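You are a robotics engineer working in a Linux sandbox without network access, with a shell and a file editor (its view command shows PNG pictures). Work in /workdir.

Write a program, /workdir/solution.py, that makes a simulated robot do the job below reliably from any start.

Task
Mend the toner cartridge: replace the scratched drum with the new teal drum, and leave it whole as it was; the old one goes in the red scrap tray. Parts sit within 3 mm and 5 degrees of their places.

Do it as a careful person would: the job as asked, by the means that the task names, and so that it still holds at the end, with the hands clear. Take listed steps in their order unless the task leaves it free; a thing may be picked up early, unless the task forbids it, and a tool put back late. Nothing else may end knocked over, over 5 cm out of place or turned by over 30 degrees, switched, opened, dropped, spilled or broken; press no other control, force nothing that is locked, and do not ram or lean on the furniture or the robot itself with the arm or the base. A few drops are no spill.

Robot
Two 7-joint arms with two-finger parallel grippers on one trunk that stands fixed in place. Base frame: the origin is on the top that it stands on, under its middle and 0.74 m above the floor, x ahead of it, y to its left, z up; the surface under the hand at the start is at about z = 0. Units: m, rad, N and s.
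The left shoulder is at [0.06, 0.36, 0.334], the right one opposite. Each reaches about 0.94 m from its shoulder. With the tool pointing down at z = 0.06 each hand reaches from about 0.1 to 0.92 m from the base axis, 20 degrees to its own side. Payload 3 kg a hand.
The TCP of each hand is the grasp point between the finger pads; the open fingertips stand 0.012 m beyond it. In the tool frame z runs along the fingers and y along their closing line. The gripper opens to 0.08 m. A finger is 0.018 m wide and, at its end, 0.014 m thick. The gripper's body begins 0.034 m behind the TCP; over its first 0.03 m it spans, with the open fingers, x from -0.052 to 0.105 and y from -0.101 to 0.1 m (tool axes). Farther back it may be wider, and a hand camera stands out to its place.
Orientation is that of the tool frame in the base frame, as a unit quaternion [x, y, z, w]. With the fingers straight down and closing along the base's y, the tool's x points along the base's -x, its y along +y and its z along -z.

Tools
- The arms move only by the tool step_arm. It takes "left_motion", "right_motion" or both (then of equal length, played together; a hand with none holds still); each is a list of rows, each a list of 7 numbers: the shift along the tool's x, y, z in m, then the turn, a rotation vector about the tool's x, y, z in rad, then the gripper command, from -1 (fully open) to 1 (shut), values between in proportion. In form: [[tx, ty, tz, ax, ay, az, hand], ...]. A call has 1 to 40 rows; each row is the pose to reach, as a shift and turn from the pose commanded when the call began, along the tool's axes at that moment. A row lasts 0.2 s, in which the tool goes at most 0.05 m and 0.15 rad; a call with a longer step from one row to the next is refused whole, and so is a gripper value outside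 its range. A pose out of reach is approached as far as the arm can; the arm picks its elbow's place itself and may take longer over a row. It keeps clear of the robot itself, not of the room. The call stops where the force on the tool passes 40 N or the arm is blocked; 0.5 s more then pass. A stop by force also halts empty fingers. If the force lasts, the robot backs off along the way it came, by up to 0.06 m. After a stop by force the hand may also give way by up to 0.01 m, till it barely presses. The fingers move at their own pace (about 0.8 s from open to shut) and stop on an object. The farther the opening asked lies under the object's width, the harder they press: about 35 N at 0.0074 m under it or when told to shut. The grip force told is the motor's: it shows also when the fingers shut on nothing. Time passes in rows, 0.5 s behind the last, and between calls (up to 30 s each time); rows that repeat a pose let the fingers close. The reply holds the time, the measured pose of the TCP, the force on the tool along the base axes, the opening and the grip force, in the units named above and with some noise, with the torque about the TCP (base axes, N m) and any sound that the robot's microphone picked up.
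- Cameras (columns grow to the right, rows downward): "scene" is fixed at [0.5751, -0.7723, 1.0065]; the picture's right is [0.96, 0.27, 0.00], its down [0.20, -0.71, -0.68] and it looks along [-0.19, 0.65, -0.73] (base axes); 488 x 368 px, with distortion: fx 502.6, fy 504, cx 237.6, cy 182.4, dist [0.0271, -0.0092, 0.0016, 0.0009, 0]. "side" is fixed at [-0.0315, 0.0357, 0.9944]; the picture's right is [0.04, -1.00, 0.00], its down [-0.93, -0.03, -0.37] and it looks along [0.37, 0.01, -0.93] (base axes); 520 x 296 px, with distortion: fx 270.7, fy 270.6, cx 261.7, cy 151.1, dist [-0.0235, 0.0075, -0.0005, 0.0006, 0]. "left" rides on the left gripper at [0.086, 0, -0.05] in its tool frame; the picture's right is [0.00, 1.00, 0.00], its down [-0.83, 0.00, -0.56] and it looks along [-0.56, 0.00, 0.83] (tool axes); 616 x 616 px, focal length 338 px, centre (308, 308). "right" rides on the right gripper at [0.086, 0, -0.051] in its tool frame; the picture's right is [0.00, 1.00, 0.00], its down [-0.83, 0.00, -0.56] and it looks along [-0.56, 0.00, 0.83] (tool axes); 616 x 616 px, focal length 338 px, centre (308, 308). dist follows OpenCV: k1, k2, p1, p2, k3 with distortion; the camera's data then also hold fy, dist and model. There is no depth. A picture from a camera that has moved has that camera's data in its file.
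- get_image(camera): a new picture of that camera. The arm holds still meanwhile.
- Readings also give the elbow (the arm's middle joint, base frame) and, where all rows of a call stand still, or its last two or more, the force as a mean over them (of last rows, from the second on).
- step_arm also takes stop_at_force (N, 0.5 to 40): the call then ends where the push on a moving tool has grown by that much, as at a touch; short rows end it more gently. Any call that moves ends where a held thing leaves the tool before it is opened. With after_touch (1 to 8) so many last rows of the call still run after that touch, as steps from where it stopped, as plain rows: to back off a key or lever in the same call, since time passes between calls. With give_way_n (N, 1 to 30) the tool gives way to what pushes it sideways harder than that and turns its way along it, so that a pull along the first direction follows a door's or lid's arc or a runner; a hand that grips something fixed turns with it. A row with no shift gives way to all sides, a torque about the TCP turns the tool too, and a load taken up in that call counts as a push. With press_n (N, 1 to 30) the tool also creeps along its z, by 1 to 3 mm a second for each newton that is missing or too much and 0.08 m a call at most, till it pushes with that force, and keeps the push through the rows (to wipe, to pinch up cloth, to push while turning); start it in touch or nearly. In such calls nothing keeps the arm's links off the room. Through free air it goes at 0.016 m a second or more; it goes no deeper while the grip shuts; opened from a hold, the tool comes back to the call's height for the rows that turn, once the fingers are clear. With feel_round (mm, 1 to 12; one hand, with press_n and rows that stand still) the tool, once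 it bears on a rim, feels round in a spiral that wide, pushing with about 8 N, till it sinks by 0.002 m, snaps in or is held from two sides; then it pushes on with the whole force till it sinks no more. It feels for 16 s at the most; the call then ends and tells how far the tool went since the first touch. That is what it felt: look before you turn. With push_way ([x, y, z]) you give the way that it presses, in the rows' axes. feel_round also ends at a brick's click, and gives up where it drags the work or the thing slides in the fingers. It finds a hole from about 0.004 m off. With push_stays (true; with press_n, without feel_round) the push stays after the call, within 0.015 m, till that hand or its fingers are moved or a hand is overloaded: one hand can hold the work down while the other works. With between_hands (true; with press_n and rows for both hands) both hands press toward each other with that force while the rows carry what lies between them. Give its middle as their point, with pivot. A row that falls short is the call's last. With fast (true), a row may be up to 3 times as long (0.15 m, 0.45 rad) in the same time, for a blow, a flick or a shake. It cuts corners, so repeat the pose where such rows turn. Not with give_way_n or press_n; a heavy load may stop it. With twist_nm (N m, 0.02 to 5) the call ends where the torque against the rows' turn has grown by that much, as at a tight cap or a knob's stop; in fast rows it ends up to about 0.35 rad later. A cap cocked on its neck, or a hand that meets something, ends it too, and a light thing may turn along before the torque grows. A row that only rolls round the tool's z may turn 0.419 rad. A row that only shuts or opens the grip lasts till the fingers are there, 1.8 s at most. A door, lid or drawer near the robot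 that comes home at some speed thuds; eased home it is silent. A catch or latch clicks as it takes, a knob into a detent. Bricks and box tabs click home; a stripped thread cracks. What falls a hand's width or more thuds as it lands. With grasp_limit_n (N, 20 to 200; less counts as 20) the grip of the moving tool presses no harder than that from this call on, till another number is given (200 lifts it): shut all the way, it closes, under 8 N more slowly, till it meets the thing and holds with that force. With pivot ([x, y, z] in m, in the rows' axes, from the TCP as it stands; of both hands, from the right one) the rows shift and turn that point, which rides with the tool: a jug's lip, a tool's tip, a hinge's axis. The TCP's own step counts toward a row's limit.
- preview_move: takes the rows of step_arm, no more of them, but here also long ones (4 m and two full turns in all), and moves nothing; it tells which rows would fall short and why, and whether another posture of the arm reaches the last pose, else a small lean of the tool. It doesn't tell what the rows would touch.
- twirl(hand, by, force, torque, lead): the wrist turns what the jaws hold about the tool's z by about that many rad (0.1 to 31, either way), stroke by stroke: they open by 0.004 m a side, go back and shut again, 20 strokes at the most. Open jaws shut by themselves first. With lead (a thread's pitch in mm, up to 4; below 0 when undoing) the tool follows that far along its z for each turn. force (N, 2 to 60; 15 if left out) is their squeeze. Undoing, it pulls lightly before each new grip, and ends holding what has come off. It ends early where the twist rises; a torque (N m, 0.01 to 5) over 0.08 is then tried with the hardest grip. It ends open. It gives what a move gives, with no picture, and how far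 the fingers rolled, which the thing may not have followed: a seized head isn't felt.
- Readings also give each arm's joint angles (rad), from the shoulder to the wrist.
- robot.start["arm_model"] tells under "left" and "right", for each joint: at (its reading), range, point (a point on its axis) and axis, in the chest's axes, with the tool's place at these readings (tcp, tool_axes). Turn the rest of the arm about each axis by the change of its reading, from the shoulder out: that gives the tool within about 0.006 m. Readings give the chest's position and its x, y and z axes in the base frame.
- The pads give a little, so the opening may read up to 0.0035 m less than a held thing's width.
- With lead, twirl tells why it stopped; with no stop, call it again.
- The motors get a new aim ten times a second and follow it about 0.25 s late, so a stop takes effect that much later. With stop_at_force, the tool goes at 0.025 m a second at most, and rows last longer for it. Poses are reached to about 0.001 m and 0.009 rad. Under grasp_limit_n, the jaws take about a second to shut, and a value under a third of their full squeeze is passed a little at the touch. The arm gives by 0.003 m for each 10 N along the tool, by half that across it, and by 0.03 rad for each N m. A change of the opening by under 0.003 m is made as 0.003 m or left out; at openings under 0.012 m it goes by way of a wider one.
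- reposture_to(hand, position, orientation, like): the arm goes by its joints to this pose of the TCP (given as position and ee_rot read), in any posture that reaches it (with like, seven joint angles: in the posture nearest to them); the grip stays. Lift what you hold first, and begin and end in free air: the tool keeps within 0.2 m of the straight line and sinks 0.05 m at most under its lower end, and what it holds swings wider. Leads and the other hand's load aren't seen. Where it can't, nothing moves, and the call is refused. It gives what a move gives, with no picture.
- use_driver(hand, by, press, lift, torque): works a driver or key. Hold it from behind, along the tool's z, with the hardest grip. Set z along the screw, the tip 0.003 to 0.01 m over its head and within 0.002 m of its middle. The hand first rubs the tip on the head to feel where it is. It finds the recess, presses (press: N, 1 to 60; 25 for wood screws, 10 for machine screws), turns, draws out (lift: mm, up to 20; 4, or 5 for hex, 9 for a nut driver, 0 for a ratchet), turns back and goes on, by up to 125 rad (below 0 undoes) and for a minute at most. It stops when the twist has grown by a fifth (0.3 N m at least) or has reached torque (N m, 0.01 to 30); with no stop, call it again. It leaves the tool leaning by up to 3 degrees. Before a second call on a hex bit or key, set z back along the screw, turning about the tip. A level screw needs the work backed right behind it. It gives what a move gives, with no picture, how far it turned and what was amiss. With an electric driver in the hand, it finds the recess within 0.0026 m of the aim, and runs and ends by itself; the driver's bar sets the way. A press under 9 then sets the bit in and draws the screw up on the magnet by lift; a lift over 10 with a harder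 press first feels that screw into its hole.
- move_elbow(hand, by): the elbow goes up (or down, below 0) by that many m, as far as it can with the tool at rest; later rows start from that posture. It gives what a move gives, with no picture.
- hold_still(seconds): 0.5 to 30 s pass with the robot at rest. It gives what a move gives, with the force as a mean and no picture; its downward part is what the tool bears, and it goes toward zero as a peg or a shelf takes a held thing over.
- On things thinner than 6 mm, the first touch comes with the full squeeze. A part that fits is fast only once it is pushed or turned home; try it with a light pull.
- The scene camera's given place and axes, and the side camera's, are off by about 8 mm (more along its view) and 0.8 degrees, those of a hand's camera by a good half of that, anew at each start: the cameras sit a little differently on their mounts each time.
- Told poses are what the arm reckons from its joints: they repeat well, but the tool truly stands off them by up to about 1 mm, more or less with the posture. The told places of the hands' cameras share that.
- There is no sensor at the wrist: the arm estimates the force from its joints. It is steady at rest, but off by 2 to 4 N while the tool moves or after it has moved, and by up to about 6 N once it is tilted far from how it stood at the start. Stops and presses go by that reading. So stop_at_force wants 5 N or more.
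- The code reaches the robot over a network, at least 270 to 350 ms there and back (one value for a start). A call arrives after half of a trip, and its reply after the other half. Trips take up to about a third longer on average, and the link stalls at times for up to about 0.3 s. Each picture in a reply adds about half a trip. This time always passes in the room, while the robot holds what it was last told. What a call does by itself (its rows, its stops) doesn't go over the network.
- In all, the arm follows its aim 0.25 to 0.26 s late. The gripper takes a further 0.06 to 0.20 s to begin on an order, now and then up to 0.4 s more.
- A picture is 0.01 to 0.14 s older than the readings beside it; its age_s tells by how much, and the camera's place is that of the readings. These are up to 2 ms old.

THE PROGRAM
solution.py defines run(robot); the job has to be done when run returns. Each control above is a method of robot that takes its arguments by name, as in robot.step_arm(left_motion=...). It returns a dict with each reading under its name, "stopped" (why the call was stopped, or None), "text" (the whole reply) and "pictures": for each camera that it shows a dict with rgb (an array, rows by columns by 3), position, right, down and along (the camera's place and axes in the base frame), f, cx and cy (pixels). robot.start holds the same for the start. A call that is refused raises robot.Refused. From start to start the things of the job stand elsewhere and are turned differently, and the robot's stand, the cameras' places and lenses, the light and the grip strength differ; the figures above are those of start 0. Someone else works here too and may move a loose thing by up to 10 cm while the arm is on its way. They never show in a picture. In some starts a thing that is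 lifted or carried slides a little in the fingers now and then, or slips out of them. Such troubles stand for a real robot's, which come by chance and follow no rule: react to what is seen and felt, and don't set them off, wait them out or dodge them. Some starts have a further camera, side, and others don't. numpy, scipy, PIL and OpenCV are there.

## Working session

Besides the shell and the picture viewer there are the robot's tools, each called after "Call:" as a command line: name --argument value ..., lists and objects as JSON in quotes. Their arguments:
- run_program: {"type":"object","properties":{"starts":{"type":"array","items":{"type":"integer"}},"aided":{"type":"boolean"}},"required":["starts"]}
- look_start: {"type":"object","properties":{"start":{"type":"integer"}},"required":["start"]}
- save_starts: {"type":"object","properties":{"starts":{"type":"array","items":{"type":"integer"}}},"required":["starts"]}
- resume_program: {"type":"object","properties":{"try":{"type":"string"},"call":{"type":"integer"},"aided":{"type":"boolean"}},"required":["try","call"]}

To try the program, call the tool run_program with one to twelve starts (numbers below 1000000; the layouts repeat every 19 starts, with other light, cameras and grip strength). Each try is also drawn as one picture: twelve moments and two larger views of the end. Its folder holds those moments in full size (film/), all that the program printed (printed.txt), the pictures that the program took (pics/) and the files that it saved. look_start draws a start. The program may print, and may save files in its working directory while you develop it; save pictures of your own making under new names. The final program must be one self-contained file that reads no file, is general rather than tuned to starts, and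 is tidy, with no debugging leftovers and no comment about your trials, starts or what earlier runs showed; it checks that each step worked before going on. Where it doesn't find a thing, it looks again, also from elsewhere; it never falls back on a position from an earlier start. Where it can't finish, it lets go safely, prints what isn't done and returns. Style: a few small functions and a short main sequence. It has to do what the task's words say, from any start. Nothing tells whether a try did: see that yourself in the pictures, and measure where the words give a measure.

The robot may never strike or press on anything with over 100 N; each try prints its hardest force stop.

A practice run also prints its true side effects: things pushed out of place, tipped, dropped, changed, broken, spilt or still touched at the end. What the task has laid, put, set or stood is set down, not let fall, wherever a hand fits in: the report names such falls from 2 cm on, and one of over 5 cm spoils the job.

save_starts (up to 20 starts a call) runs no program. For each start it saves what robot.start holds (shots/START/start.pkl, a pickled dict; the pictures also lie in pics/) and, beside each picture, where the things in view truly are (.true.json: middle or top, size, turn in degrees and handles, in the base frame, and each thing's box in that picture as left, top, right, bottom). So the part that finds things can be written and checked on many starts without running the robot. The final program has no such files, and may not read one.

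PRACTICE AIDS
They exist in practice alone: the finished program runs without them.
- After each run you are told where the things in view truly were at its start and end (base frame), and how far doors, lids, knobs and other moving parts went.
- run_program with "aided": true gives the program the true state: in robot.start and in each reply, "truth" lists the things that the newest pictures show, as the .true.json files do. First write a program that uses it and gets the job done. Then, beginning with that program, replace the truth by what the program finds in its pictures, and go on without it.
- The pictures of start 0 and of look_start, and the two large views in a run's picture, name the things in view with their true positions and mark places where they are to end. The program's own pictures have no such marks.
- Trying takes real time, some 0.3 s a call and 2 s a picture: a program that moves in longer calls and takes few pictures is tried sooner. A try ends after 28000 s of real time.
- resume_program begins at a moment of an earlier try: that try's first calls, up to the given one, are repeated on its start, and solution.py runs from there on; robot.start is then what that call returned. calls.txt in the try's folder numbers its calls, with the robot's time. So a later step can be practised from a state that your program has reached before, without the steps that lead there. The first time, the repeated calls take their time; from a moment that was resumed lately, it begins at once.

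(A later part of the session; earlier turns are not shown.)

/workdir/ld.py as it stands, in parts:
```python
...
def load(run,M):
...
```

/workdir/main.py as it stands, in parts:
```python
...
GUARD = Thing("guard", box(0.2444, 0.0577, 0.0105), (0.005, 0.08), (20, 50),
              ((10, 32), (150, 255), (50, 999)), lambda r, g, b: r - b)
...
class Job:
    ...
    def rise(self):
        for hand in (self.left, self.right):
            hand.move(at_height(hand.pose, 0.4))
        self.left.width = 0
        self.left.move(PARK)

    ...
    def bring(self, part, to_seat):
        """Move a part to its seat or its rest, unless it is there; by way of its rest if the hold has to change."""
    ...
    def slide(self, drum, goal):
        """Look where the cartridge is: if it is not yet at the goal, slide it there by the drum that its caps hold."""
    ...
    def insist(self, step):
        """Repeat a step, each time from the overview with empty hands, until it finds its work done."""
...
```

Call:
run_program --starts '[412,413,414,415,416,417,418,419,420,421,422,423]'

```text
start 412: the program ran to its end; ended at 498 s after 282 calls; force stops 0; side effects: none; picture: runs/060_start412/film.png
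truly, at the start (base frame, m): new teal drum middle [0.117, 0.003, 0.013], turned -96.0 degrees; bearing cap middle [0.198, 0.173, 0.046], turned -90.0 degrees; bearing cap middle [0.198, -0.093, 0.046], turned -90.0 degrees; drum guard middle [0.207, 0.04, 0.057], turned -90.0 degrees; scratched drum middle [0.198, 0.04, 0.034], turned -90.0 degrees; tray top [0.438, 0.04, 0.004], turned -90.0 degrees; cartridge leaflet middle [0.601, 0.091, 0.133], turned -92.0 degrees; red scrap tray middle [0.438, 0.04, 0.015], turned -90.0 degrees; drum cradle middle [0.338, 0.04, 0.012], turned -90.0 degrees; key chart middle [0.529, -0.41, 0.133], turned -90.0 degrees; six key cap middle [0.334, -0.208, 0.014], turned -90.0 degrees; refilled toner cartridge middle [0.227, 0.04, 0.025], turned -90.0 degrees; lock key cap middle [0.334, -0.25, 0.014], turned -90.0 degrees
truly, at the end (base frame, m): new teal drum middle [0.197, 0.041, 0.034], turned -90.0 degrees; bearing cap middle [0.198, 0.174, 0.046], turned -90.0 degrees; bearing cap middle [0.196, -0.092, 0.046], turned -90.0 degrees; drum guard middle [0.206, 0.041, 0.057], turned -90.0 degrees; scratched drum middle [0.433, 0.039, 0.017], turned -90.0 degrees; tray top [0.438, 0.04, 0.004], turned -90.0 degrees; refilled toner cartridge middle [0.226, 0.041, 0.025], turned -90.0 degrees; drum cradle middle [0.338, 0.04, 0.012], turned -90.0 degrees; red scrap tray middle [0.438, 0.04, 0.015], turned -90.0 degrees; cartridge leaflet middle [0.601, 0.091, 0.133], turned -92.0 degrees; zero key cap middle [0.292, -0.2, 0.014], turned -90.0 degrees; back key cap middle [0.25, -0.208, 0.014], turned -90.0 degrees; six key cap middle [0.334, -0.208, 0.014], turned -90.0 degrees; minus key cap middle [0.292, -0.25, 0.014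], turned -90.0 degrees; eight key cap middle [0.25, -0.25, 0.014], turned -90.0 degrees; lock key cap middle [0.334, -0.25, 0.014], turned -90.0 degrees
The cartridge is mended.

start 413: the program ran to its end; ended at 493 s after 276 calls; force stops 0; side effects: none; picture: runs/060_start413/film.png
truly, at the start (base frame, m): new teal drum middle [0.275, 0.048, 0.026], turned -92.0 degrees; bearing cap middle [0.148, 0.173, 0.046], turned -90.0 degrees; bearing cap middle [0.148, -0.093, 0.046], turned -90.0 degrees; drum guard middle [0.157, 0.04, 0.057], turned -90.0 degrees; scratched drum middle [0.148, 0.04, 0.034], turned -90.0 degrees; tray top [0.388, 0.04, 0.004], turned -90.0 degrees; cartridge leaflet middle [0.566, 0.035, 0.133], turned -90.0 degrees; red scrap tray middle [0.388, 0.04, 0.015], turned -90.0 degrees; key chart middle [0.479, -0.41, 0.133], turned -90.0 degrees
truly, at the end (base frame, m): new teal drum middle [0.149, 0.042, 0.034], turned -90.0 degrees; bearing cap middle [0.15, 0.174, 0.046], turned -90.0 degrees; bearing cap middle [0.148, -0.092, 0.046], turned -90.0 degrees; drum guard middle [0.158, 0.041, 0.057], turned -90.0 degrees; scratched drum middle [0.384, 0.041, 0.017], turned -90.0 degrees; tray top [0.388, 0.04, 0.004], turned -90.0 degrees; refilled toner cartridge middle [0.177, 0.041, 0.025], turned -90.0 degrees; drum cradle middle [0.276, 0.048, 0.012], turned -92.0 degrees; red scrap tray middle [0.388, 0.04, 0.015], turned -90.0 degrees; cartridge leaflet middle [0.566, 0.035, 0.133], turned -90.0 degrees; zero key cap middle [0.242, -0.2, 0.014], turned -90.0 degrees; six key cap middle [0.284, -0.208, 0.014], turned -90.0 degrees; back key cap middle [0.2, -0.208, 0.014], turned -90.0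 degrees; eight key cap middle [0.2, -0.25, 0.014], turned -90.0 degrees; key drying rack middle [0.246, -0.25, 0.007], turned -90.0 degrees
The cartridge is mended.

start 414: the program ran to its end; ended at 550 s after 325 calls; force stops 0; side effects: tc body was pushed out of place; picture: runs/060_start414/film.png
truly, at the start (base frame, m): new teal drum middle [0.337, 0.037, 0.026], turned -96.0 degrees; bearing cap middle [0.198, 0.173, 0.046], turned -90.0 degrees; bearing cap middle [0.198, -0.093, 0.046], turned -90.0 degrees; drum guard middle [0.207, 0.04, 0.057], turned -90.0 degrees; scratched drum middle [0.198, 0.04, 0.034], turned -90.0 degrees; tray top [0.438, 0.04, 0.004], turned -90.0 degrees; cartridge leaflet middle [0.597, 0.041, 0.133], turned -91.0 degrees; key chart middle [0.529, -0.41, 0.133], turned -90.0 degrees; red scrap tray middle [0.438, 0.04, 0.015], turned -90.0 degrees; six key cap middle [0.334, -0.208, 0.014], turned -90.0 degrees; lock key cap middle [0.334, -0.25, 0.014], turned -90.0 degrees; point key cap middle [0.334, -0.292, 0.014], turned -90.0 degrees; zero key cap middle [0.292, -0.2, 0.014], turned -90.0 degrees; minus key cap middle [0.292, -0.25, 0.014], turned -90.0 degrees; drum cradle middle [0.337, 0.037, 0.012], turned -96.0 degrees; key drying rack middle [0.296, -0.25, 0.007], turned -90.0 degrees
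truly, at the end (base frame, m): new teal drum middle [0.257, 0.033, 0.034], turned -81.0 degrees; bearing cap middle [0.236, 0.165, 0.046], turned -81.0 degrees; bearing cap middle [0.278, -0.097, 0.046], turned -81.0 degrees; drum guard middle [0.266, 0.035, 0.057], turned -81.0 degrees; scratched drum middle [0.437, 0.041, 0.017], turned -88.0 degrees; tray top [0.444, 0.042, 0.004], turned -88.0 degrees; refilled toner cartridge middle [0.285, 0.038, 0.025], turned -81.0 degrees; drum cradle middle [0.365, 0.043, 0.012], turned -82.0 degrees; red scrap tray middle [0.444, 0.042, 0.015], turned -88.0 degrees; cartridge leaflet middle [0.597, 0.041, 0.133], turned -91.0 degrees; zero key cap middle [0.292, -0.2, 0.014], turned -90.0 degrees; back key cap middle [0.25, -0.208, 0.014], turned -90.0 degrees; six key cap middle [0.334, -0.208, 0.014], turned -90.0 degrees; minus key cap middle [0.292, -0.25, 0.014], turned -90.0 degrees; eight key cap middle [0.25, -0.25, 0.014], turned -90.0 degrees; lock key cap middle [0.334, -0.25, 0.014], turned -90.0 degrees
Trying again: the fingers missed the guard
Trying again: nothing bears the guard
The cartridge is mended.

start 415: the program ran to its end; ended at 467 s after 272 calls; force stops 0; side effects: none; picture: runs/060_start415/film.png
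truly, at the start (base frame, m): new teal drum middle [0.341, 0.037, 0.026], turned -95.0 degrees; bearing cap middle [0.198, 0.173, 0.046], turned -90.0 degrees; bearing cap middle [0.198, -0.093, 0.046], turned -90.0 degrees; drum guard middle [0.207, 0.04, 0.057], turned -90.0 degrees; scratched drum middle [0.198, 0.04, 0.034], turned -90.0 degrees; tray top [0.438, 0.04, 0.004], turned -90.0 degrees; cartridge leaflet middle [0.62, 0.056, 0.133], turned -92.0 degrees; key chart middle [0.529, -0.41, 0.133], turned -90.0 degrees; red scrap tray middle [0.438, 0.04, 0.015], turned -90.0 degrees; six key cap middle [0.334, -0.208, 0.014], turned -90.0 degrees
truly, at the end (base frame, m): new teal drum middle [0.194, 0.04, 0.034], turned -90.0 degrees; bearing cap middle [0.194, 0.173, 0.046], turned -90.0 degrees; bearing cap middle [0.193, -0.093, 0.046], turned -90.0 degrees; drum guard middle [0.203, 0.04, 0.057], turned -90.0 degrees; scratched drum middle [0.433, 0.04, 0.017], turned -90.0 degrees; tray top [0.438, 0.04, 0.004], turned -90.0 degrees; refilled toner cartridge middle [0.222, 0.039, 0.025], turned -90.0 degrees; drum cradle middle [0.34, 0.037, 0.012], turned -95.0 degrees; red scrap tray middle [0.438, 0.04, 0.015], turned -90.0 degrees; cartridge leaflet middle [0.62, 0.056, 0.133], turned -92.0 degrees; zero key cap middle [0.292, -0.2, 0.014], turned -90.0 degrees; back key cap middle [0.25, -0.208, 0.014], turned -90.0 degrees; six key cap middle [0.334, -0.208, 0.014], turned -90.0 degrees; minus key cap middle [0.292, -0.25, 0.014], turned -90.0 degrees; eight key cap middle [0.25, -0.25, 0.014], turned -90.0 degrees; lock key cap middle [0.334, -0.25, 0.014], turned -90.0 degrees
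The cartridge is mended.

start 416: the program ran to its end; ended at 532 s after 302 calls; force stops 0; side effects: none; picture: runs/060_start416/film.png
truly, at the start (base frame, m): new teal drum middle [0.347, 0.127, 0.026], turned -89.0 degrees; bearing cap middle [0.198, 0.273, 0.046], turned -90.0 degrees; bearing cap middle [0.198, 0.007, 0.046], turned -90.0 degrees; drum guard middle [0.207, 0.14, 0.057], turned -90.0 degrees; scratched drum middle [0.198, 0.14, 0.034], turned -90.0 degrees; tray top [0.438, 0.14, 0.004], turned -90.0 degrees; cartridge leaflet middle [0.6, 0.177, 0.133], turned -88.0 degrees; red scrap tray middle [0.438, 0.14, 0.015], turned -90.0 degrees; drum cradle middle [0.347, 0.127, 0.012], turned -89.0 degrees; six key cap middle [0.334, -0.108, 0.014], turned -90.0 degrees; lock key cap middle [0.334, -0.15, 0.014], turned -90.0 degrees; zero key cap middle [0.292, -0.1, 0.014], turned -90.0 degrees; key chart middle [0.529, -0.31, 0.133], turned -90.0 degrees; point key cap middle [0.334, -0.192, 0.014], turned -90.0 degrees; minus key cap middle [0.292, -0.15, 0.014], turned -90.0 degrees; refilled toner cartridge middle [0.226, 0.14, 0.025], turned -90.0 degrees
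truly, at the end (base frame, m): new teal drum middle [0.197, 0.14, 0.034], turned -90.0 degrees; bearing cap middle [0.197, 0.273, 0.046], turned -90.0 degrees; bearing cap middle [0.197, 0.007, 0.046], turned -89.0 degrees; drum guard middle [0.206, 0.14, 0.057], turned -90.0 degrees; scratched drum middle [0.434, 0.139, 0.017], turned -90.0 degrees; tray top [0.438, 0.14, 0.004], turned -90.0 degrees; refilled toner cartridge middle [0.226, 0.14, 0.025], turned -90.0 degrees; drum cradle middle [0.348, 0.127, 0.012], turned -89.0 degrees; zero key cap middle [0.292, -0.1, 0.014], turned -90.0 degrees; red scrap tray middle [0.438, 0.14, 0.015], turned -90.0 degrees; back key cap middle [0.25, -0.108, 0.014], turned -90.0 degrees; six key cap middle [0.334, -0.108, 0.014], turned -90.0 degrees; minus key cap middle [0.292, -0.15, 0.014], turned -90.0 degrees; eight key cap middle [0.25, -0.15, 0.014], turned -90.0 degrees; lock key cap middle [0.334, -0.15, 0.014], turned -90.0 degrees; key drying rack middle [0.296, -0.15, 0.007], turned -90.0 degrees
The cartridge is mended.

start 417: the program ran to its end; ended at 479 s after 272 calls; force stops 0; side effects: none; picture: runs/060_start417/film.png
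truly, at the start (base frame, m): new teal drum middle [0.353, 0.023, 0.026], turned -89.0 degrees; bearing cap middle [0.198, 0.173, 0.046], turned -90.0 degrees; bearing cap middle [0.198, -0.093, 0.046], turned -90.0 degrees; drum guard middle [0.207, 0.04, 0.057], turned -90.0 degrees; scratched drum middle [0.198, 0.04, 0.034], turned -90.0 degrees; tray top [0.438, 0.04, 0.004], turned -90.0 degrees; cartridge leaflet middle [0.616, 0.061, 0.133], turned -87.0 degrees; key chart middle [0.529, -0.41, 0.133], turned -90.0 degrees; red scrap tray middle [0.438, 0.04, 0.015], turned -90.0 degrees; six key cap middle [0.334, -0.208, 0.014], turned -90.0 degrees; lock key cap middle [0.334, -0.25, 0.014], turned -90.0 degrees; point key cap middle [0.334, -0.292, 0.014], turned -90.0 degrees; zero key cap middle [0.292, -0.2, 0.014], turned -90.0 degrees; drum cradle middle [0.353, 0.023, 0.012], turned -89.0 degrees; minus key cap middle [0.292, -0.25, 0.014], turned -90.0 degrees; key drying rack middle [0.296, -0.25, 0.007], turned -90.0 degrees
truly, at the end (base frame, m): new teal drum middle [0.197, 0.041, 0.034], turned -90.0 degrees; bearing cap middle [0.198, 0.173, 0.046], turned -90.0 degrees; bearing cap middle [0.196, -0.093, 0.046], turned -90.0 degrees; drum guard middle [0.206, 0.04, 0.057], turned -90.0 degrees; scratched drum middle [0.434, 0.04, 0.017], turned -90.0 degrees; tray top [0.438, 0.04, 0.004], turned -90.0 degrees; refilled toner cartridge middle [0.225, 0.04, 0.025], turned -90.0 degrees; drum cradle middle [0.353, 0.023, 0.012], turned -89.0 degrees; red scrap tray middle [0.438, 0.04, 0.015], turned -90.0 degrees; cartridge leaflet middle [0.616, 0.061, 0.133], turned -87.0 degrees; zero key cap middle [0.292, -0.2, 0.014], turned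 -90.0 degrees; back key cap middle [0.25, -0.208, 0.014], turned -90.0 degrees; six key cap middle [0.334, -0.208, 0.014], turned -90.0 degrees; minus key cap middle [0.292, -0.25, 0.014], turned -90.0 degrees; eight key cap middle [0.25, -0.25, 0.014], turned -90.0 degrees; lock key cap middle [0.334, -0.25, 0.014], turned -90.0 degrees
The cartridge is mended.

start 418: the program ran to its end; ended at 472 s after 272 calls; force stops 0; side effects: none; picture: runs/060_start418/film.png
truly, at the start (base frame, m): new teal drum middle [0.338, 0.096, 0.026], turned -84.0 degrees; bearing cap middle [0.198, 0.173, 0.046], turned -90.0 degrees; bearing cap middle [0.198, -0.093, 0.046], turned -90.0 degrees; drum guard middle [0.207, 0.04, 0.057], turned -90.0 degrees; scratched drum middle [0.198, 0.04, 0.034], turned -90.0 degrees; tray top [0.438, 0.04, 0.004], turned -90.0 degrees; cartridge leaflet middle [0.611, 0.096, 0.133], turned -92.0 degrees; key chart middle [0.529, -0.41, 0.133], turned -90.0 degrees; six key cap middle [0.334, -0.208, 0.014], turned -90.0 degrees; lock key cap middle [0.334, -0.25, 0.014], turned -90.0 degrees; red scrap tray middle [0.438, 0.04, 0.015], turned -90.0 degrees; point key cap middle [0.334, -0.292, 0.014], turned -90.0 degrees; zero key cap middle [0.292, -0.2, 0.014], turned -90.0 degrees; minus key cap middle [0.292, -0.25, 0.014], turned -90.0 degrees; key drying rack middle [0.296, -0.25, 0.007], turned -90.0 degrees; two key cap middle [0.292, -0.292, 0.014], turned -90.0 degrees
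truly, at the end (base frame, m): new teal drum middle [0.196, 0.041, 0.034], turned -90.0 degrees; bearing cap middle [0.196, 0.173, 0.046], turned -90.0 degrees; bearing cap middle [0.196, -0.093, 0.046], turned -90.0 degrees; drum guard middle [0.205, 0.04, 0.057], turned -90.0 degrees; scratched drum middle [0.434, 0.04, 0.017], turned -90.0 degrees; tray top [0.438, 0.04, 0.004], turned -90.0 degrees; refilled toner cartridge middle [0.224, 0.04, 0.025], turned -90.0 degrees; drum cradle middle [0.338, 0.096, 0.012], turned -84.0 degrees; red scrap tray middle [0.438, 0.04, 0.015], turned -90.0 degrees; cartridge leaflet middle [0.611, 0.096, 0.133], turned -92.0 degrees; zero key cap middle [0.292, -0.2, 0.014], turned -90.0 degrees; back key cap middle [0.25, -0.208, 0.014], turned -90.0 degrees; six key cap middle [0.334, -0.208, 0.014], turned -90.0 degrees; minus key cap middle [0.292, -0.25, 0.014], turned -90.0 degrees; eight key cap middle [0.25, -0.25, 0.014], turned -90.0 degrees; lock key cap middle [0.334, -0.25, 0.014], turned -90.0 degrees
The cartridge is mended.

start 419: the program ran to its end; ended at 562 s after 320 calls; force stops 0; side effects: none; picture: runs/060_start419/film.png
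truly, at the start (base frame, m): new teal drum middle [0.242, 0.133, 0.026], turned -96.0 degrees; bearing cap middle [0.098, 0.223, 0.046], turned -90.0 degrees; bearing cap middle [0.098, -0.043, 0.046], turned -90.0 degrees; drum guard middle [0.107, 0.09, 0.057], turned -90.0 degrees; scratched drum middle [0.098, 0.09, 0.034], turned -90.0 degrees; tray top [0.338, 0.09, 0.004], turned -90.0 degrees; cartridge leaflet middle [0.511, 0.127, 0.133], turned -87.0 degrees; red scrap tray middle [0.338, 0.09, 0.015], turned -90.0 degrees
truly, at the end (base frame, m): new teal drum middle [0.098, 0.089, 0.034], turned -90.0 degrees; bearing cap middle [0.098, 0.221, 0.046], turned -90.0 degrees; bearing cap middle [0.098, -0.045, 0.046], turned -90.0 degrees; drum guard middle [0.107, 0.088, 0.057], turned -90.0 degrees; scratched drum middle [0.333, 0.089, 0.017], turned -90.0 degrees; tray top [0.338, 0.09, 0.004], turned -90.0 degrees; red scrap tray middle [0.338, 0.09, 0.015], turned -90.0 degrees; drum cradle middle [0.242, 0.133, 0.012], turned -96.0 degrees; refilled toner cartridge middle [0.126, 0.088, 0.025], turned -90.0 degrees; cartridge leaflet middle [0.511, 0.127, 0.133], turned -87.0 degrees; six key cap middle [0.234, -0.158, 0.014], turned -90.0 degrees; zero key cap middle [0.192, -0.15, 0.014], turned -90.0 degrees; back key cap middle [0.15, -0.158, 0.014], turned -90.0 degrees; lock key cap middle [0.234, -0.2, 0.014], turned -90.0 degrees; minus key cap middle [0.192, -0.2, 0.014], turned -90.0 degrees; key drying rack middle [0.196, -0.2, 0.007], turned -90.0 degrees
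The cartridge is mended.

start 420: the program ran to its end; ended at 518 s after 293 calls; force stops 0; side effects: none; picture: runs/060_start420/film.png
truly, at the start (base frame, m): new teal drum middle [0.323, 0.107, 0.026], turned -90.0 degrees; bearing cap middle [0.198, 0.223, 0.046], turned -90.0 degrees; bearing cap middle [0.198, -0.043, 0.046], turned -90.0 degrees; drum guard middle [0.207, 0.09, 0.057], turned -90.0 degrees; scratched drum middle [0.198, 0.09, 0.034], turned -90.0 degrees; tray top [0.438, 0.09, 0.004], turned -90.0 degrees; cartridge leaflet middle [0.61, 0.09, 0.133], turned -90.0 degrees; key chart middle [0.529, -0.36, 0.133], turned -90.0 degrees; red scrap tray middle [0.438, 0.09, 0.015], turned -90.0 degrees; six key cap middle [0.334, -0.158, 0.014], turned -90.0 degrees; lock key cap middle [0.334, -0.2, 0.014], turned -90.0 degrees; zero key cap middle [0.292, -0.15, 0.014], turned -90.0 degrees; point key cap middle [0.334, -0.242, 0.014], turned -90.0 degrees; minus key cap middle [0.292, -0.2, 0.014], turned -90.0 degrees
truly, at the end (base frame, m): new teal drum middle [0.195, 0.091, 0.034], turned -91.0 degrees; bearing cap middle [0.199, 0.225, 0.046], turned -91.0 degrees; bearing cap middle [0.192, -0.041, 0.046], turned -91.0 degrees; drum guard middle [0.204, 0.092, 0.057], turned -92.0 degrees; scratched drum middle [0.434, 0.09, 0.017], turned -90.0 degrees; tray top [0.438, 0.09, 0.004], turned -90.0 degrees; refilled toner cartridge middle [0.224, 0.091, 0.025], turned -91.0 degrees; drum cradle middle [0.324, 0.107, 0.012], turned -90.0 degrees; red scrap tray middle [0.438, 0.09, 0.015], turned -90.0 degrees; zero key cap middle [0.292, -0.15, 0.014], turned -90.0 degrees; back key cap middle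 [0.25, -0.158, 0.014], turned -90.0 degrees; six key cap middle [0.334, -0.158, 0.014], turned -90.0 degrees; cartridge leaflet middle [0.61, 0.09, 0.133], turned -90.0 degrees; minus key cap middle [0.292, -0.2, 0.014], turned -90.0 degrees; eight key cap middle [0.25, -0.2, 0.014], turned -90.0 degrees; lock key cap middle [0.334, -0.2, 0.014], turned -90.0 degrees
Trying again: the old drum slipped out of the fingers
The cartridge is mended.

start 421: the program ran to its end; ended at 447 s after 270 calls; force stops 0; side effects: none; picture: runs/060_start421/film.png
truly, at the start (base frame, m): new teal drum middle [0.33, 0.019, 0.026], turned -95.0 degrees; bearing cap middle [0.198, 0.173, 0.046], turned -90.0 degrees; bearing cap middle [0.198, -0.093, 0.046], turned -90.0 degrees; drum guard middle [0.207, 0.04, 0.057], turned -90.0 degrees; scratched drum middle [0.198, 0.04, 0.034], turned -90.0 degrees; tray top [0.438, 0.04, 0.004], turned -90.0 degrees; cartridge leaflet middle [0.611, 0.044, 0.133], turned -88.0 degrees; key chart middle [0.529, -0.41, 0.133], turned -90.0 degrees; red scrap tray middle [0.438, 0.04, 0.015], turned -90.0 degrees; six key cap middle [0.334, -0.208, 0.014], turned -90.0 degrees; lock key cap middle [0.334, -0.25, 0.014], turned -90.0 degrees; point key cap middle [0.334, -0.292, 0.014], turned -90.0 degrees; drum cradle middle [0.33, 0.019, 0.012], turned -95.0 degrees; zero key cap middle [0.292, -0.2, 0.014], turned -90.0 degrees; minus key cap middle [0.292, -0.25, 0.014], turned -90.0 degrees; key drying rack middle [0.296, -0.25, 0.007], turned -90.0 degrees
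truly, at the end (base frame, m): new teal drum middle [0.19, 0.04, 0.034], turned -90.0 degrees; bearing cap middle [0.19, 0.173, 0.046], turned -91.0 degrees; bearing cap middle [0.189, -0.093, 0.046], turned -90.0 degrees; drum guard middle [0.198, 0.04, 0.057], turned -90.0 degrees; scratched drum middle [0.432, 0.039, 0.017], turned -90.0 degrees; tray top [0.438, 0.04, 0.004], turned -90.0 degrees; refilled toner cartridge middle [0.218, 0.04, 0.025], turned -90.0 degrees; drum cradle middle [0.329, 0.019, 0.012], turned -95.0 degrees; red scrap tray middle [0.438, 0.04, 0.015], turned -90.0 degrees; cartridge leaflet middle [0.611, 0.044, 0.133], turned -88.0 degrees; zero key cap middle [0.292, -0.2, 0.014], turned -90.0 degrees; back key cap middle [0.25, -0.208, 0.014], turned -90.0 degrees; six key cap middle [0.334, -0.208, 0.014], turned -90.0 degrees; minus key cap middle [0.292, -0.25, 0.014], turned -90.0 degrees; eight key cap middle [0.25, -0.25, 0.014], turned -90.0 degrees; lock key cap middle [0.334, -0.25, 0.014], turned -90.0 degrees
Trying again: the guard slipped out of the fingers
The cartridge is mended.

start 422: the program ran to its end; ended at 468 s after 272 calls; force stops 0; side effects: none; picture: runs/060_start422/film.png
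truly, at the start (base frame, m): new teal drum middle [0.338, 0.012, 0.026], turned -85.0 degrees; bearing cap middle [0.198, 0.173, 0.046], turned -90.0 degrees; bearing cap middle [0.198, -0.093, 0.046], turned -90.0 degrees; drum guard middle [0.207, 0.04, 0.057], turned -90.0 degrees; scratched drum middle [0.198, 0.04, 0.034], turned -90.0 degrees; tray top [0.438, 0.04, 0.004], turned -90.0 degrees; cartridge leaflet middle [0.604, 0.075, 0.133], turned -88.0 degrees; red scrap tray middle [0.438, 0.04, 0.015], turned -90.0 degrees; key chart middle [0.529, -0.41, 0.133], turned -90.0 degrees; six key cap middle [0.334, -0.208, 0.014], turned -90.0 degrees; lock key cap middle [0.334, -0.25, 0.014], turned -90.0 degrees; drum cradle middle [0.338, 0.012, 0.012], turned -85.0 degrees; zero key cap middle [0.292, -0.2, 0.014], turned -90.0 degrees; point key cap middle [0.334, -0.292, 0.014], turned -90.0 degrees; minus key cap middle [0.292, -0.25, 0.014], turned -90.0 degrees; key drying rack middle [0.296, -0.25, 0.007], turned -90.0 degrees
truly, at the end (base frame, m): new teal drum middle [0.199, 0.04, 0.034], turned -90.0 degrees; bearing cap middle [0.198, 0.173, 0.046], turned -90.0 degrees; bearing cap middle [0.199, -0.093, 0.046], turned -90.0 degrees; drum guard middle [0.208, 0.04, 0.057], turned -90.0 degrees; scratched drum middle [0.434, 0.039, 0.017], turned -90.0 degrees; tray top [0.438, 0.04, 0.004], turned -90.0 degrees; refilled toner cartridge middle [0.227, 0.04, 0.025], turned -90.0 degrees; drum cradle middle [0.339, 0.012, 0.012], turned -85.0 degrees; red scrap tray middle [0.438, 0.04, 0.015], turned -90.0 degrees; cartridge leaflet middle [0.604, 0.075, 0.133], turned -88.0 degrees; zero key cap middle [0.292, -0.2, 0.014], turned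 -90.0 degrees; back key cap middle [0.25, -0.208, 0.014], turned -90.0 degrees; six key cap middle [0.334, -0.208, 0.014], turned -90.0 degrees; minus key cap middle [0.292, -0.25, 0.014], turned -90.0 degrees; eight key cap middle [0.25, -0.25, 0.014], turned -90.0 degrees; lock key cap middle [0.334, -0.25, 0.014], turned -90.0 degrees
The cartridge is mended.

start 423: the program ran to its end; ended at 554 s after 305 calls; force stops 0; side effects: none; picture: runs/060_start423/film.png
truly, at the start (base frame, m): new teal drum middle [0.277, 0.048, 0.026], turned -90.0 degrees; bearing cap middle [0.148, 0.223, 0.046], turned -90.0 degrees; bearing cap middle [0.148, -0.043, 0.046], turned -90.0 degrees; drum guard middle [0.157, 0.09, 0.057], turned -90.0 degrees; scratched drum middle [0.148, 0.09, 0.034], turned -90.0 degrees; tray top [0.388, 0.09, 0.004], turned -90.0 degrees; cartridge leaflet middle [0.555, 0.131, 0.133], turned -87.0 degrees; red scrap tray middle [0.388, 0.09, 0.015], turned -90.0 degrees; drum cradle middle [0.277, 0.048, 0.012], turned -90.0 degrees; six key cap middle [0.284, -0.158, 0.014], turned -90.0 degrees; key chart middle [0.479, -0.36, 0.133], turned -90.0 degrees
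truly, at the end (base frame, m): new teal drum middle [0.147, 0.089, 0.034], turned -90.0 degrees; bearing cap middle [0.146, 0.221, 0.046], turned -90.0 degrees; bearing cap middle [0.147, -0.045, 0.046], turned -89.0 degrees; drum guard middle [0.155, 0.088, 0.057], turned -90.0 degrees; scratched drum middle [0.383, 0.089, 0.017], turned -90.0 degrees; tray top [0.388, 0.09, 0.004], turned -90.0 degrees; refilled toner cartridge middle [0.175, 0.088, 0.025], turned -90.0 degrees; drum cradle middle [0.278, 0.048, 0.012], turned -90.0 degrees; red scrap tray middle [0.388, 0.09, 0.015], turned -90.0 degrees; cartridge leaflet middle [0.555, 0.131, 0.133], turned -87.0 degrees; zero key cap middle [0.242, -0.15, 0.014], turned -90.0 degrees; six key cap middle [0.284, -0.158, 0.014], turned -90.0 degrees; back key cap middle [0.2, -0.158, 0.014], turned -90.0 degrees; lock key cap middle [0.284, -0.2, 0.014], turned -90.0 degrees; minus key cap middle [0.242, -0.2, 0.014], turned -90.0 degrees; eight key cap middle [0.2, -0.2, 0.014], turned -90.0 degrees
The cartridge is mended.
```

View /workdir/runs/060_start414/film.png

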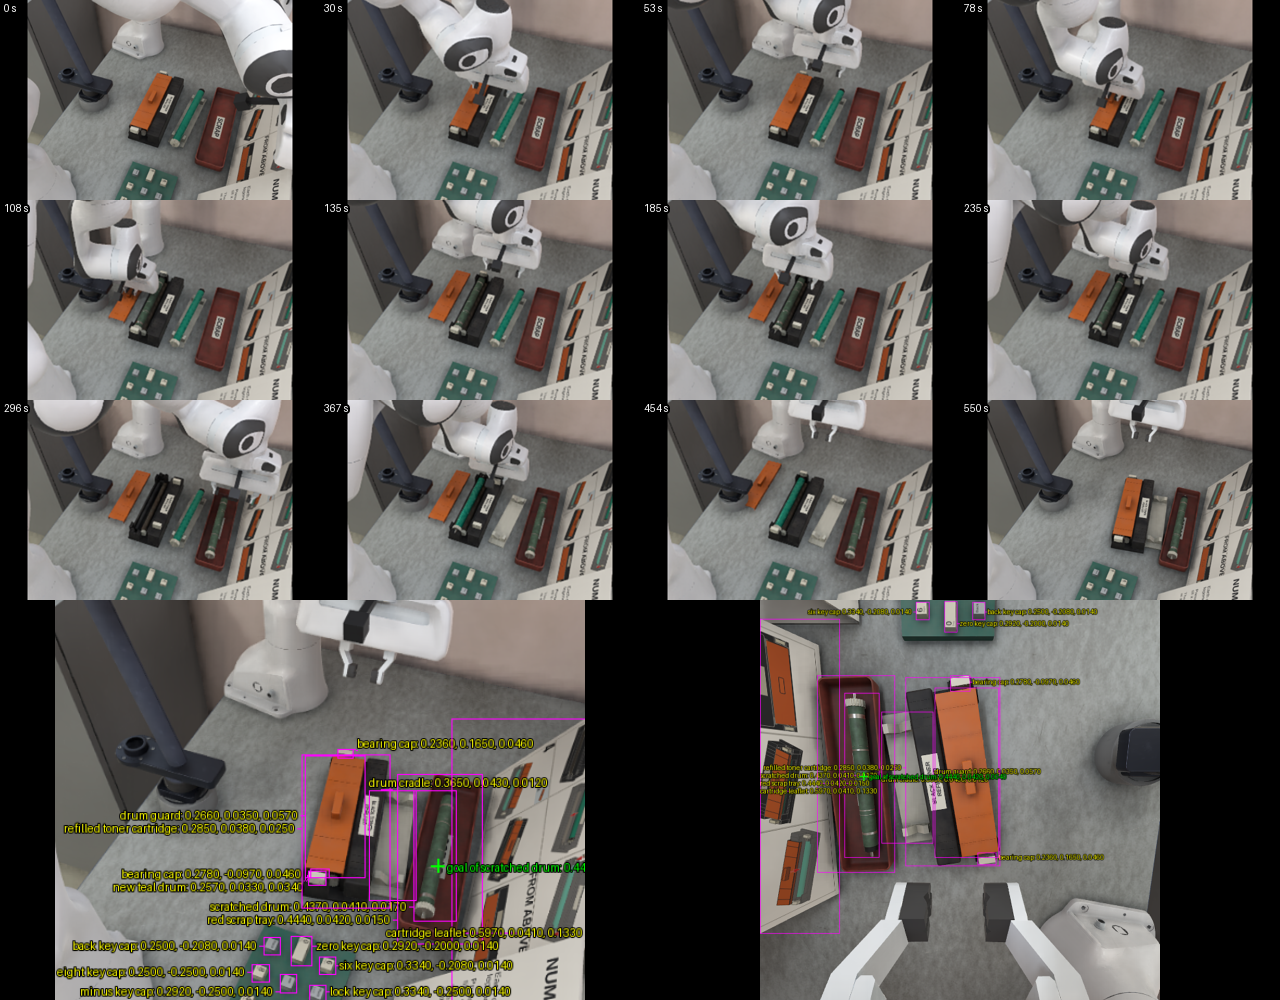

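```bash
cd /workdir; tail -n 95 runs/060_start414/calls.txt | awk '{printf "%s:%s:%s ", $1,$2,substr($4,1,4)}'; echo; python3 - <<'E'
from PIL import Image
import glob,json
fs=sorted(glob.glob('runs/060_start414/pics/*_right.png'))[-14:]
W=Image.new('RGB',(5*308,3*308))
for i,f in enumerate(fs): W.paste(Image.open(f).resize((308,308)),(i%5*308,i//5*308))
W.save('/tmp/m.png'); print([(f.split('/')[-1][:3],json.load(open(f.replace('png','json')))['position'][:2]) for f in fs])
E
```

```text
231:394.6:prev 232:395.0:prev 233:397.8:step 234:399.2:step 235:401.7:step 236:403.6:step 237:405.4:step 238:407.0:step 239:408.4:step 240:412.7:step 241:414.6:step 242:416.0:step 243:418.7:step 244:419.9:repo 245:422.6:step 246:423.0:get_ 247:424.7:step 248:425.1:get_ 249:427.4:step 250:428.5:repo 251:430.7:step 252:431.0:get_ 253:432.8:step 254:433.1:get_ 255:434.8:step 256:435.1:get_ 257:437.1:step 258:437.4:get_ 259:438.0:prev 260:438.3:prev 261:441.4:step 262:442.8:step 263:445.2:step 264:447.2:step 265:449.1:step 266:450.4:step 267:453.2:step 268:454.3:repo 269:457.1:step 270:457.5:get_ 271:459.3:step 272:459.6:get_ 273:461.5:step 274:461.8:get_ 275:463.6:step 276:463.9:get_ 277:465.7:step 278:466.1:get_ 279:467.9:step 280:468.3:get_ 281:469.0:prev 282:469.4:prev 283:473.5:step 284:475.0:step 285:477.4:step 286:479.6:step 287:481.7:step 288:484.2:step 289:485.7:step 290:491.1:step 291:493.4:step 292:494.6:step 293:498.2:step 294:500.0:step 295:501.4:step 296:504.2:step 297:506.5:repo 298:509.4:step 299:509.7:get_ 300:511.6:step 301:511.9:get_ 302:513.5:step 303:513.8:get_ 304:515.6:step 305:515.9:get_ 306:517.8:step 307:518.1:get_ 308:519.9:step 309:520.3:get_ 310:520.9:prev 311:521.2:prev 312:521.5:prev 313:521.9:prev 314:525.4:step 315:526.8:step 316:529.2:step 317:531.3:step 318:533.4:step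 319:535.7:step 320:537.1:step 321:541.8:step 322:543.7:step 323:545.2:step 324:547.7:step 325:549.6:repo 
[('296', [0.2308, 0.0104]), ('298', [0.2904, 0.0098]), ('311', [0.1604, -0.0169]), ('313', [0.2206, -0.0162]), ('315', [0.1603, 0.0247]), ('317', [0.2201, 0.0225]), ('319', [0.2312, 0.011]), ('321', [0.2904, 0.0098]), ('342', [0.1606, -0.0173]), ('344', [0.2209, -0.0161]), ('346', [0.2304, 0.0103]), ('348', [0.2913, 0.0091]), ('350', [0.2939, 0.0096]), ('352', [0.3541, 0.0184])]
```

View /tmp/m.png

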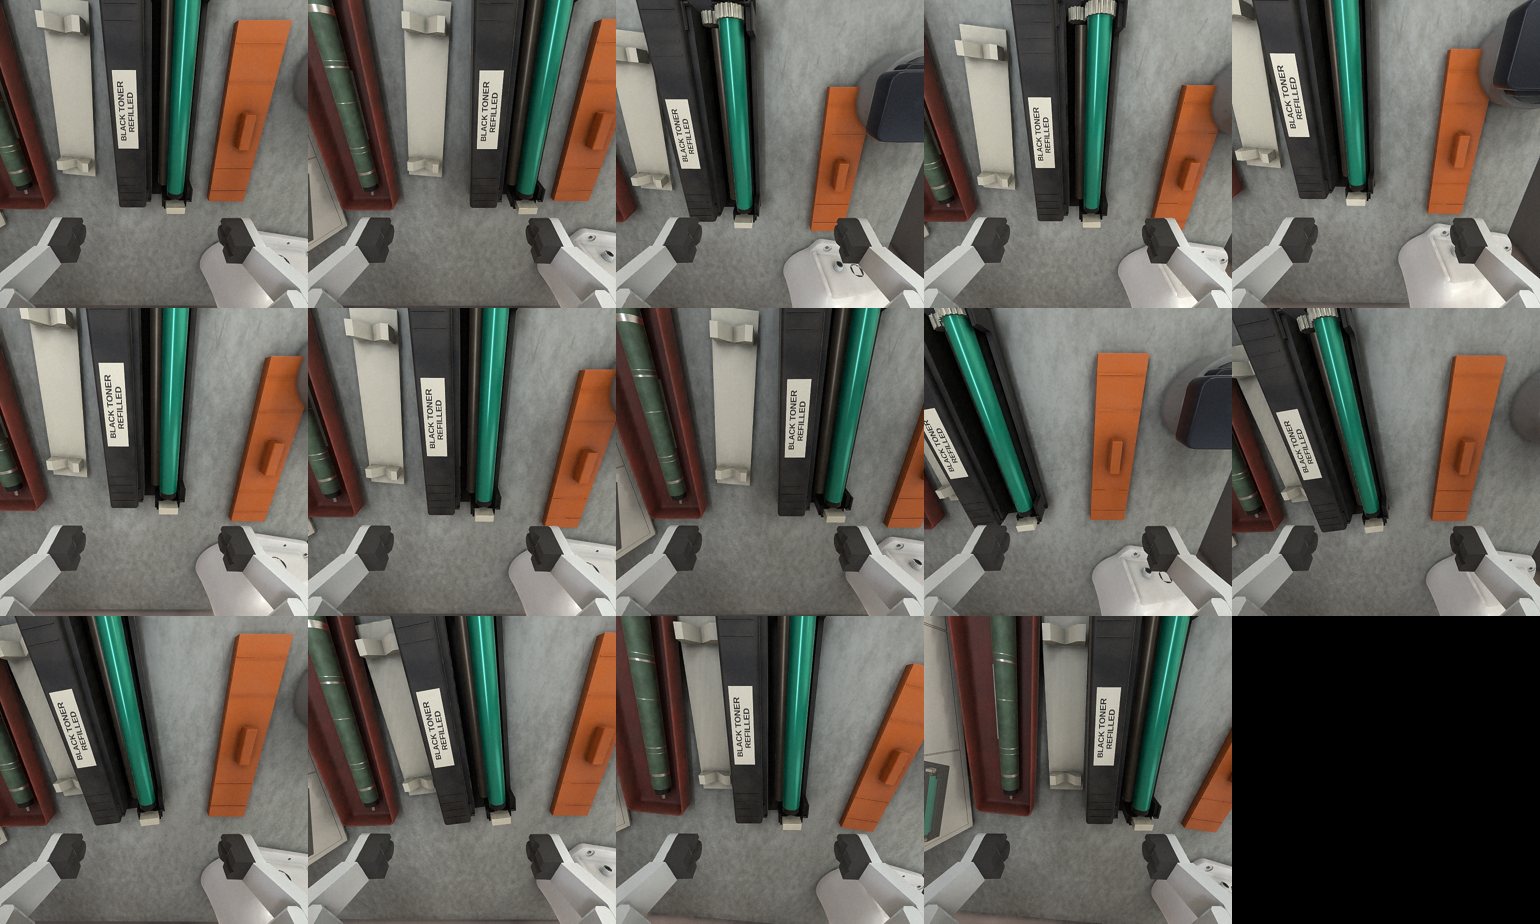

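```bash
cd /workdir; cat > on.py <<'E'

# ---- practice hook: begin with the guard lying at its rest and the new drum in
def _run(robot):
    job = Job(robot); job.rise()
    gl = job.glimpse
    job.glimpse = lambda t: np.array([_BODY[0] + 0.009, _BODY[1], 0.052, 90, 0, 0]) if t is GUARD else gl(t)
    job.insist(job.survey)
    job.home = np.array([0.198, 0.04, 0, 90, 0, 0]); job.spare = np.array([0.337, 0.037, 0.026, 84, 0, 0])
    job.old.fast = False; job.old.pose = np.array([0.434, 0.04, 0.017, 90, 0, 0]); job.new.fast = True
    job.free_place = np.array([0.105, 0.06, 0.01, 90, 0, 0])
    if not _DONE:
        job.guard.fast = False; job.guard.pose = job.free_place
        print("on", job.insist(lambda: job.bring(job.guard, to_seat=True)))
    if _SLIDE: print("home", job.insist(lambda: job.slide(job.guard, job.home)))
    job.insist(lambda: True)
E
(cat main.py dev.py on.py; echo "_FALLBACK=False; _BODY=(0.198,0.04); _DONE=False; _SLIDE=False") > solution.py
```

```text
(no output)
```

Call:
resume_program --try "060_start414" --call 268 --aided true

```text
start 414: the program ran to its end; ended at 597 s after 87 calls; force stops 0; side effects: tc body was pushed out of place; picture: runs/061_start414/film.png
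truly, at the start (base frame, m): new teal drum middle [0.337, 0.037, 0.026], turned -96.0 degrees; bearing cap middle [0.198, 0.173, 0.046], turned -90.0 degrees; bearing cap middle [0.198, -0.093, 0.046], turned -90.0 degrees; drum guard middle [0.207, 0.04, 0.057], turned -90.0 degrees; scratched drum middle [0.198, 0.04, 0.034], turned -90.0 degrees; tray top [0.438, 0.04, 0.004], turned -90.0 degrees; cartridge leaflet middle [0.597, 0.041, 0.133], turned -91.0 degrees; key chart middle [0.529, -0.41, 0.133], turned -90.0 degrees; red scrap tray middle [0.438, 0.04, 0.015], turned -90.0 degrees; six key cap middle [0.334, -0.208, 0.014], turned -90.0 degrees; lock key cap middle [0.334, -0.25, 0.014], turned -90.0 degrees; point key cap middle [0.334, -0.292, 0.014], turned -90.0 degrees; zero key cap middle [0.292, -0.2, 0.014], turned -90.0 degrees; minus key cap middle [0.292, -0.25, 0.014], turned -90.0 degrees; drum cradle middle [0.337, 0.037, 0.012], turned -96.0 degrees; key drying rack middle [0.296, -0.25, 0.007], turned -90.0 degrees
truly, at the end (base frame, m): new teal drum middle [0.257, 0.03, 0.034], turned -81.0 degrees; bearing cap middle [0.235, 0.162, 0.046], turned -81.0 degrees; bearing cap middle [0.277, -0.1, 0.046], turned -81.0 degrees; drum guard middle [0.265, 0.032, 0.057], turned -81.0 degrees; scratched drum middle [0.437, 0.041, 0.017], turned -88.0 degrees; tray top [0.444, 0.041, 0.004], turned -88.0 degrees; refilled toner cartridge middle [0.284, 0.035, 0.025], turned -81.0 degrees; drum cradle middle [0.364, 0.042, 0.012], turned -82.0 degrees; red scrap tray middle [0.444, 0.041, 0.015], turned -88.0 degrees; cartridge leaflet middle [0.597, 0.041, 0.133], turned -91.0 degrees; zero key cap middle [0.292, -0.2, 0.014], turned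 -90.0 degrees; back key cap middle [0.25, -0.208, 0.014], turned -90.0 degrees; six key cap middle [0.334, -0.208, 0.014], turned -90.0 degrees; minus key cap middle [0.292, -0.25, 0.014], turned -90.0 degrees; eight key cap middle [0.25, -0.25, 0.014], turned -90.0 degrees; lock key cap middle [0.334, -0.25, 0.014], turned -90.0 degrees
Trying again: nothing bears the guard
on True
```

```bash
cd /workdir; cp main.py solution.py; python3 lg.py runs/061_start414 28 90 | grep -v "OK$\|withdra" | cut -c1-250 | head -24
```

```text
47 524s bring>grasp>take>hover>travel>move R [ 58.8 109.9  57.5] e[ 0.3 -0.6 -1.1] o24.4 F[-2  0  2] 
48 525s bring>grasp>take>hover>move R [ 58.7 110.7  48.8] e[0.2 0.2 0.2] o24.4 F[ 0 -1  2] 
49 528s bring>grasp>take>feel R [ 57.4 110.6  26.9] e[-0.6  0.2  0.3] o24.4 F[0 0 2] 
50 530s bring>grasp>take>jaws R [ 57.5 110.6  27.2] e[0.1 0.  0.3] o13.6 F[0 0 3] 
51 532s bring>lift>move R [ 57.6 109.6  50.3] e[ 0.1 -1.  -1.9] o13.6 F[-1 -2 -4]  G[ 57. 109.  38.] -90/4
52 534s bring>push_ho>set_dow>hover>travel>move R [207.6  42.3  97.7] e[-0.1  1.   2.1] o13.5 F[-2 -1  2]  N[235.  27.  34.] -80/18 C[210. 158.  46.] -80/0 C[ 259. -103.   46.] -80/0 G[208.  43.  84.] -90/20 B[263.  33.  25.] -80/0 K[354.  41.  12.] 
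53 536s bring>push_ho>set_dow>hover>move R [207.2  41.6  86.5] e[-0.5  0.3  0.9] o13.5 F[-3  1  6]  N[239.  27.  34.] -79/15 C[212. 158.  46.] -79/0 C[ 263. -103.   46.] -79/0 G[207.  42.  72.] -91/19 B[266.  33.  25.] -79/0 K[357.  41.  12.] -86/0
54 541s bring>push_ho>set_dow>feel R [207.9  41.6  56. ] e[0.2 0.3 4.4] o13.5 F[-2 -5 20]  N[257.  30.  34.] -81/15 C[236. 163.  46.] -81/0 C[ 277. -100.   46.] -81/0 G[208.  41.  43.] -90/13 O[437.  41.  17.] -88/4 B[285.  36.  25.] -81/0 K[364.  42
55 543s free_ha>set_dow>hover>travel>move R [104.6  60.1  49.2] e[-0.4 -0.1 -4.4] o13.6 F[0 0 4]  G[104.  59.  36.] -90/10
56 544s free_ha>set_dow>hover>move R [105.3  60.6  43.7] e[0.3 0.4 0.1] o13.6 F[-2 -1  6]  G[105.  59.  30.] -90/7
57 548s free_ha>set_dow>feel R [105.6  59.5  27.7] e[ 0.6 -0.7  8.5] o13.5 F[-1  0  3] STOP in row 13  G[105.  57.  15.] -90/0
58 550s free_ha>release>jaws R [105.6  59.5  27.6] e[ 0.   0.  -0.1] o21.5 F[0 0 3] 
59 551s free_ha>release>move R [105.5  59.2  67.3] e[-0.1  0.3 -0.3] o21.5 F[-1  0  2] 
76 574s bring>grasp>take>hover>travel>move R [105.   57.4  58.8] e[-0.9 -0.5  0.2] o24.2 F[0 0 3] 
77 576s bring>grasp>take>hover>move R [106.9  58.1  49.2] e[1.  0.2 0.6] o24.2 F[-1 -1  3] 
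78 578s bring>grasp>take>feel R [105.7  57.7  26.3] e[-0.2 -0.2 -0.3] o24.2 F[ 0 -1  2] 
79 580s bring>grasp>take>jaws R [105.6  57.6  26.3] e[-0.1 -0.1  0. ] o13.5 F[0 1 2] 
80 582s bring>lift>move R [105.7  57.3  51.1] e[ 0.1 -0.3 -0.2] o13.5 F[0 1 1]  G[106.  57.  39.] -90/0
81 584s bring>push_ho>set_dow>hover>travel>move R [265.8  32.9  95.1] e[0.4 0.  0.4] o13.5 F[-1 -1  1]  G[266.  32.  83.] -81/0
82 586s bring>push_ho>set_dow>hover>move R [265.2  33.7  84.6] e[-0.2  0.8 -0.1] o13.5 F[-1  0  2]  G[265.  33.  73.] -81/0
83 591s bring>push_ho>set_dow>feel R [265.   33.   68.3] e[-0.4  0.1 17.6] o13.5 F[-1  0  3] heard: snap STOP in row 19  C[235. 163.  46.] -81/0 G[265.  33.  57.] -81/0 B[284.  36.  25.] -81/0
84 592s bring>release>jaws R [265.4  32.1  68.2] e[ 0.4 -0.9 -0.1] o23.5 F[0 0 2]  C[235. 162.  46.] -81/0 G[265.  32.  57.] -81/0 B[284.  35.  25.] -81/0
85 594s bring>release>move R [265.9  32.  108.5] e[0.5 0.  0.3] o23.5 F[-1  0  2] 
```

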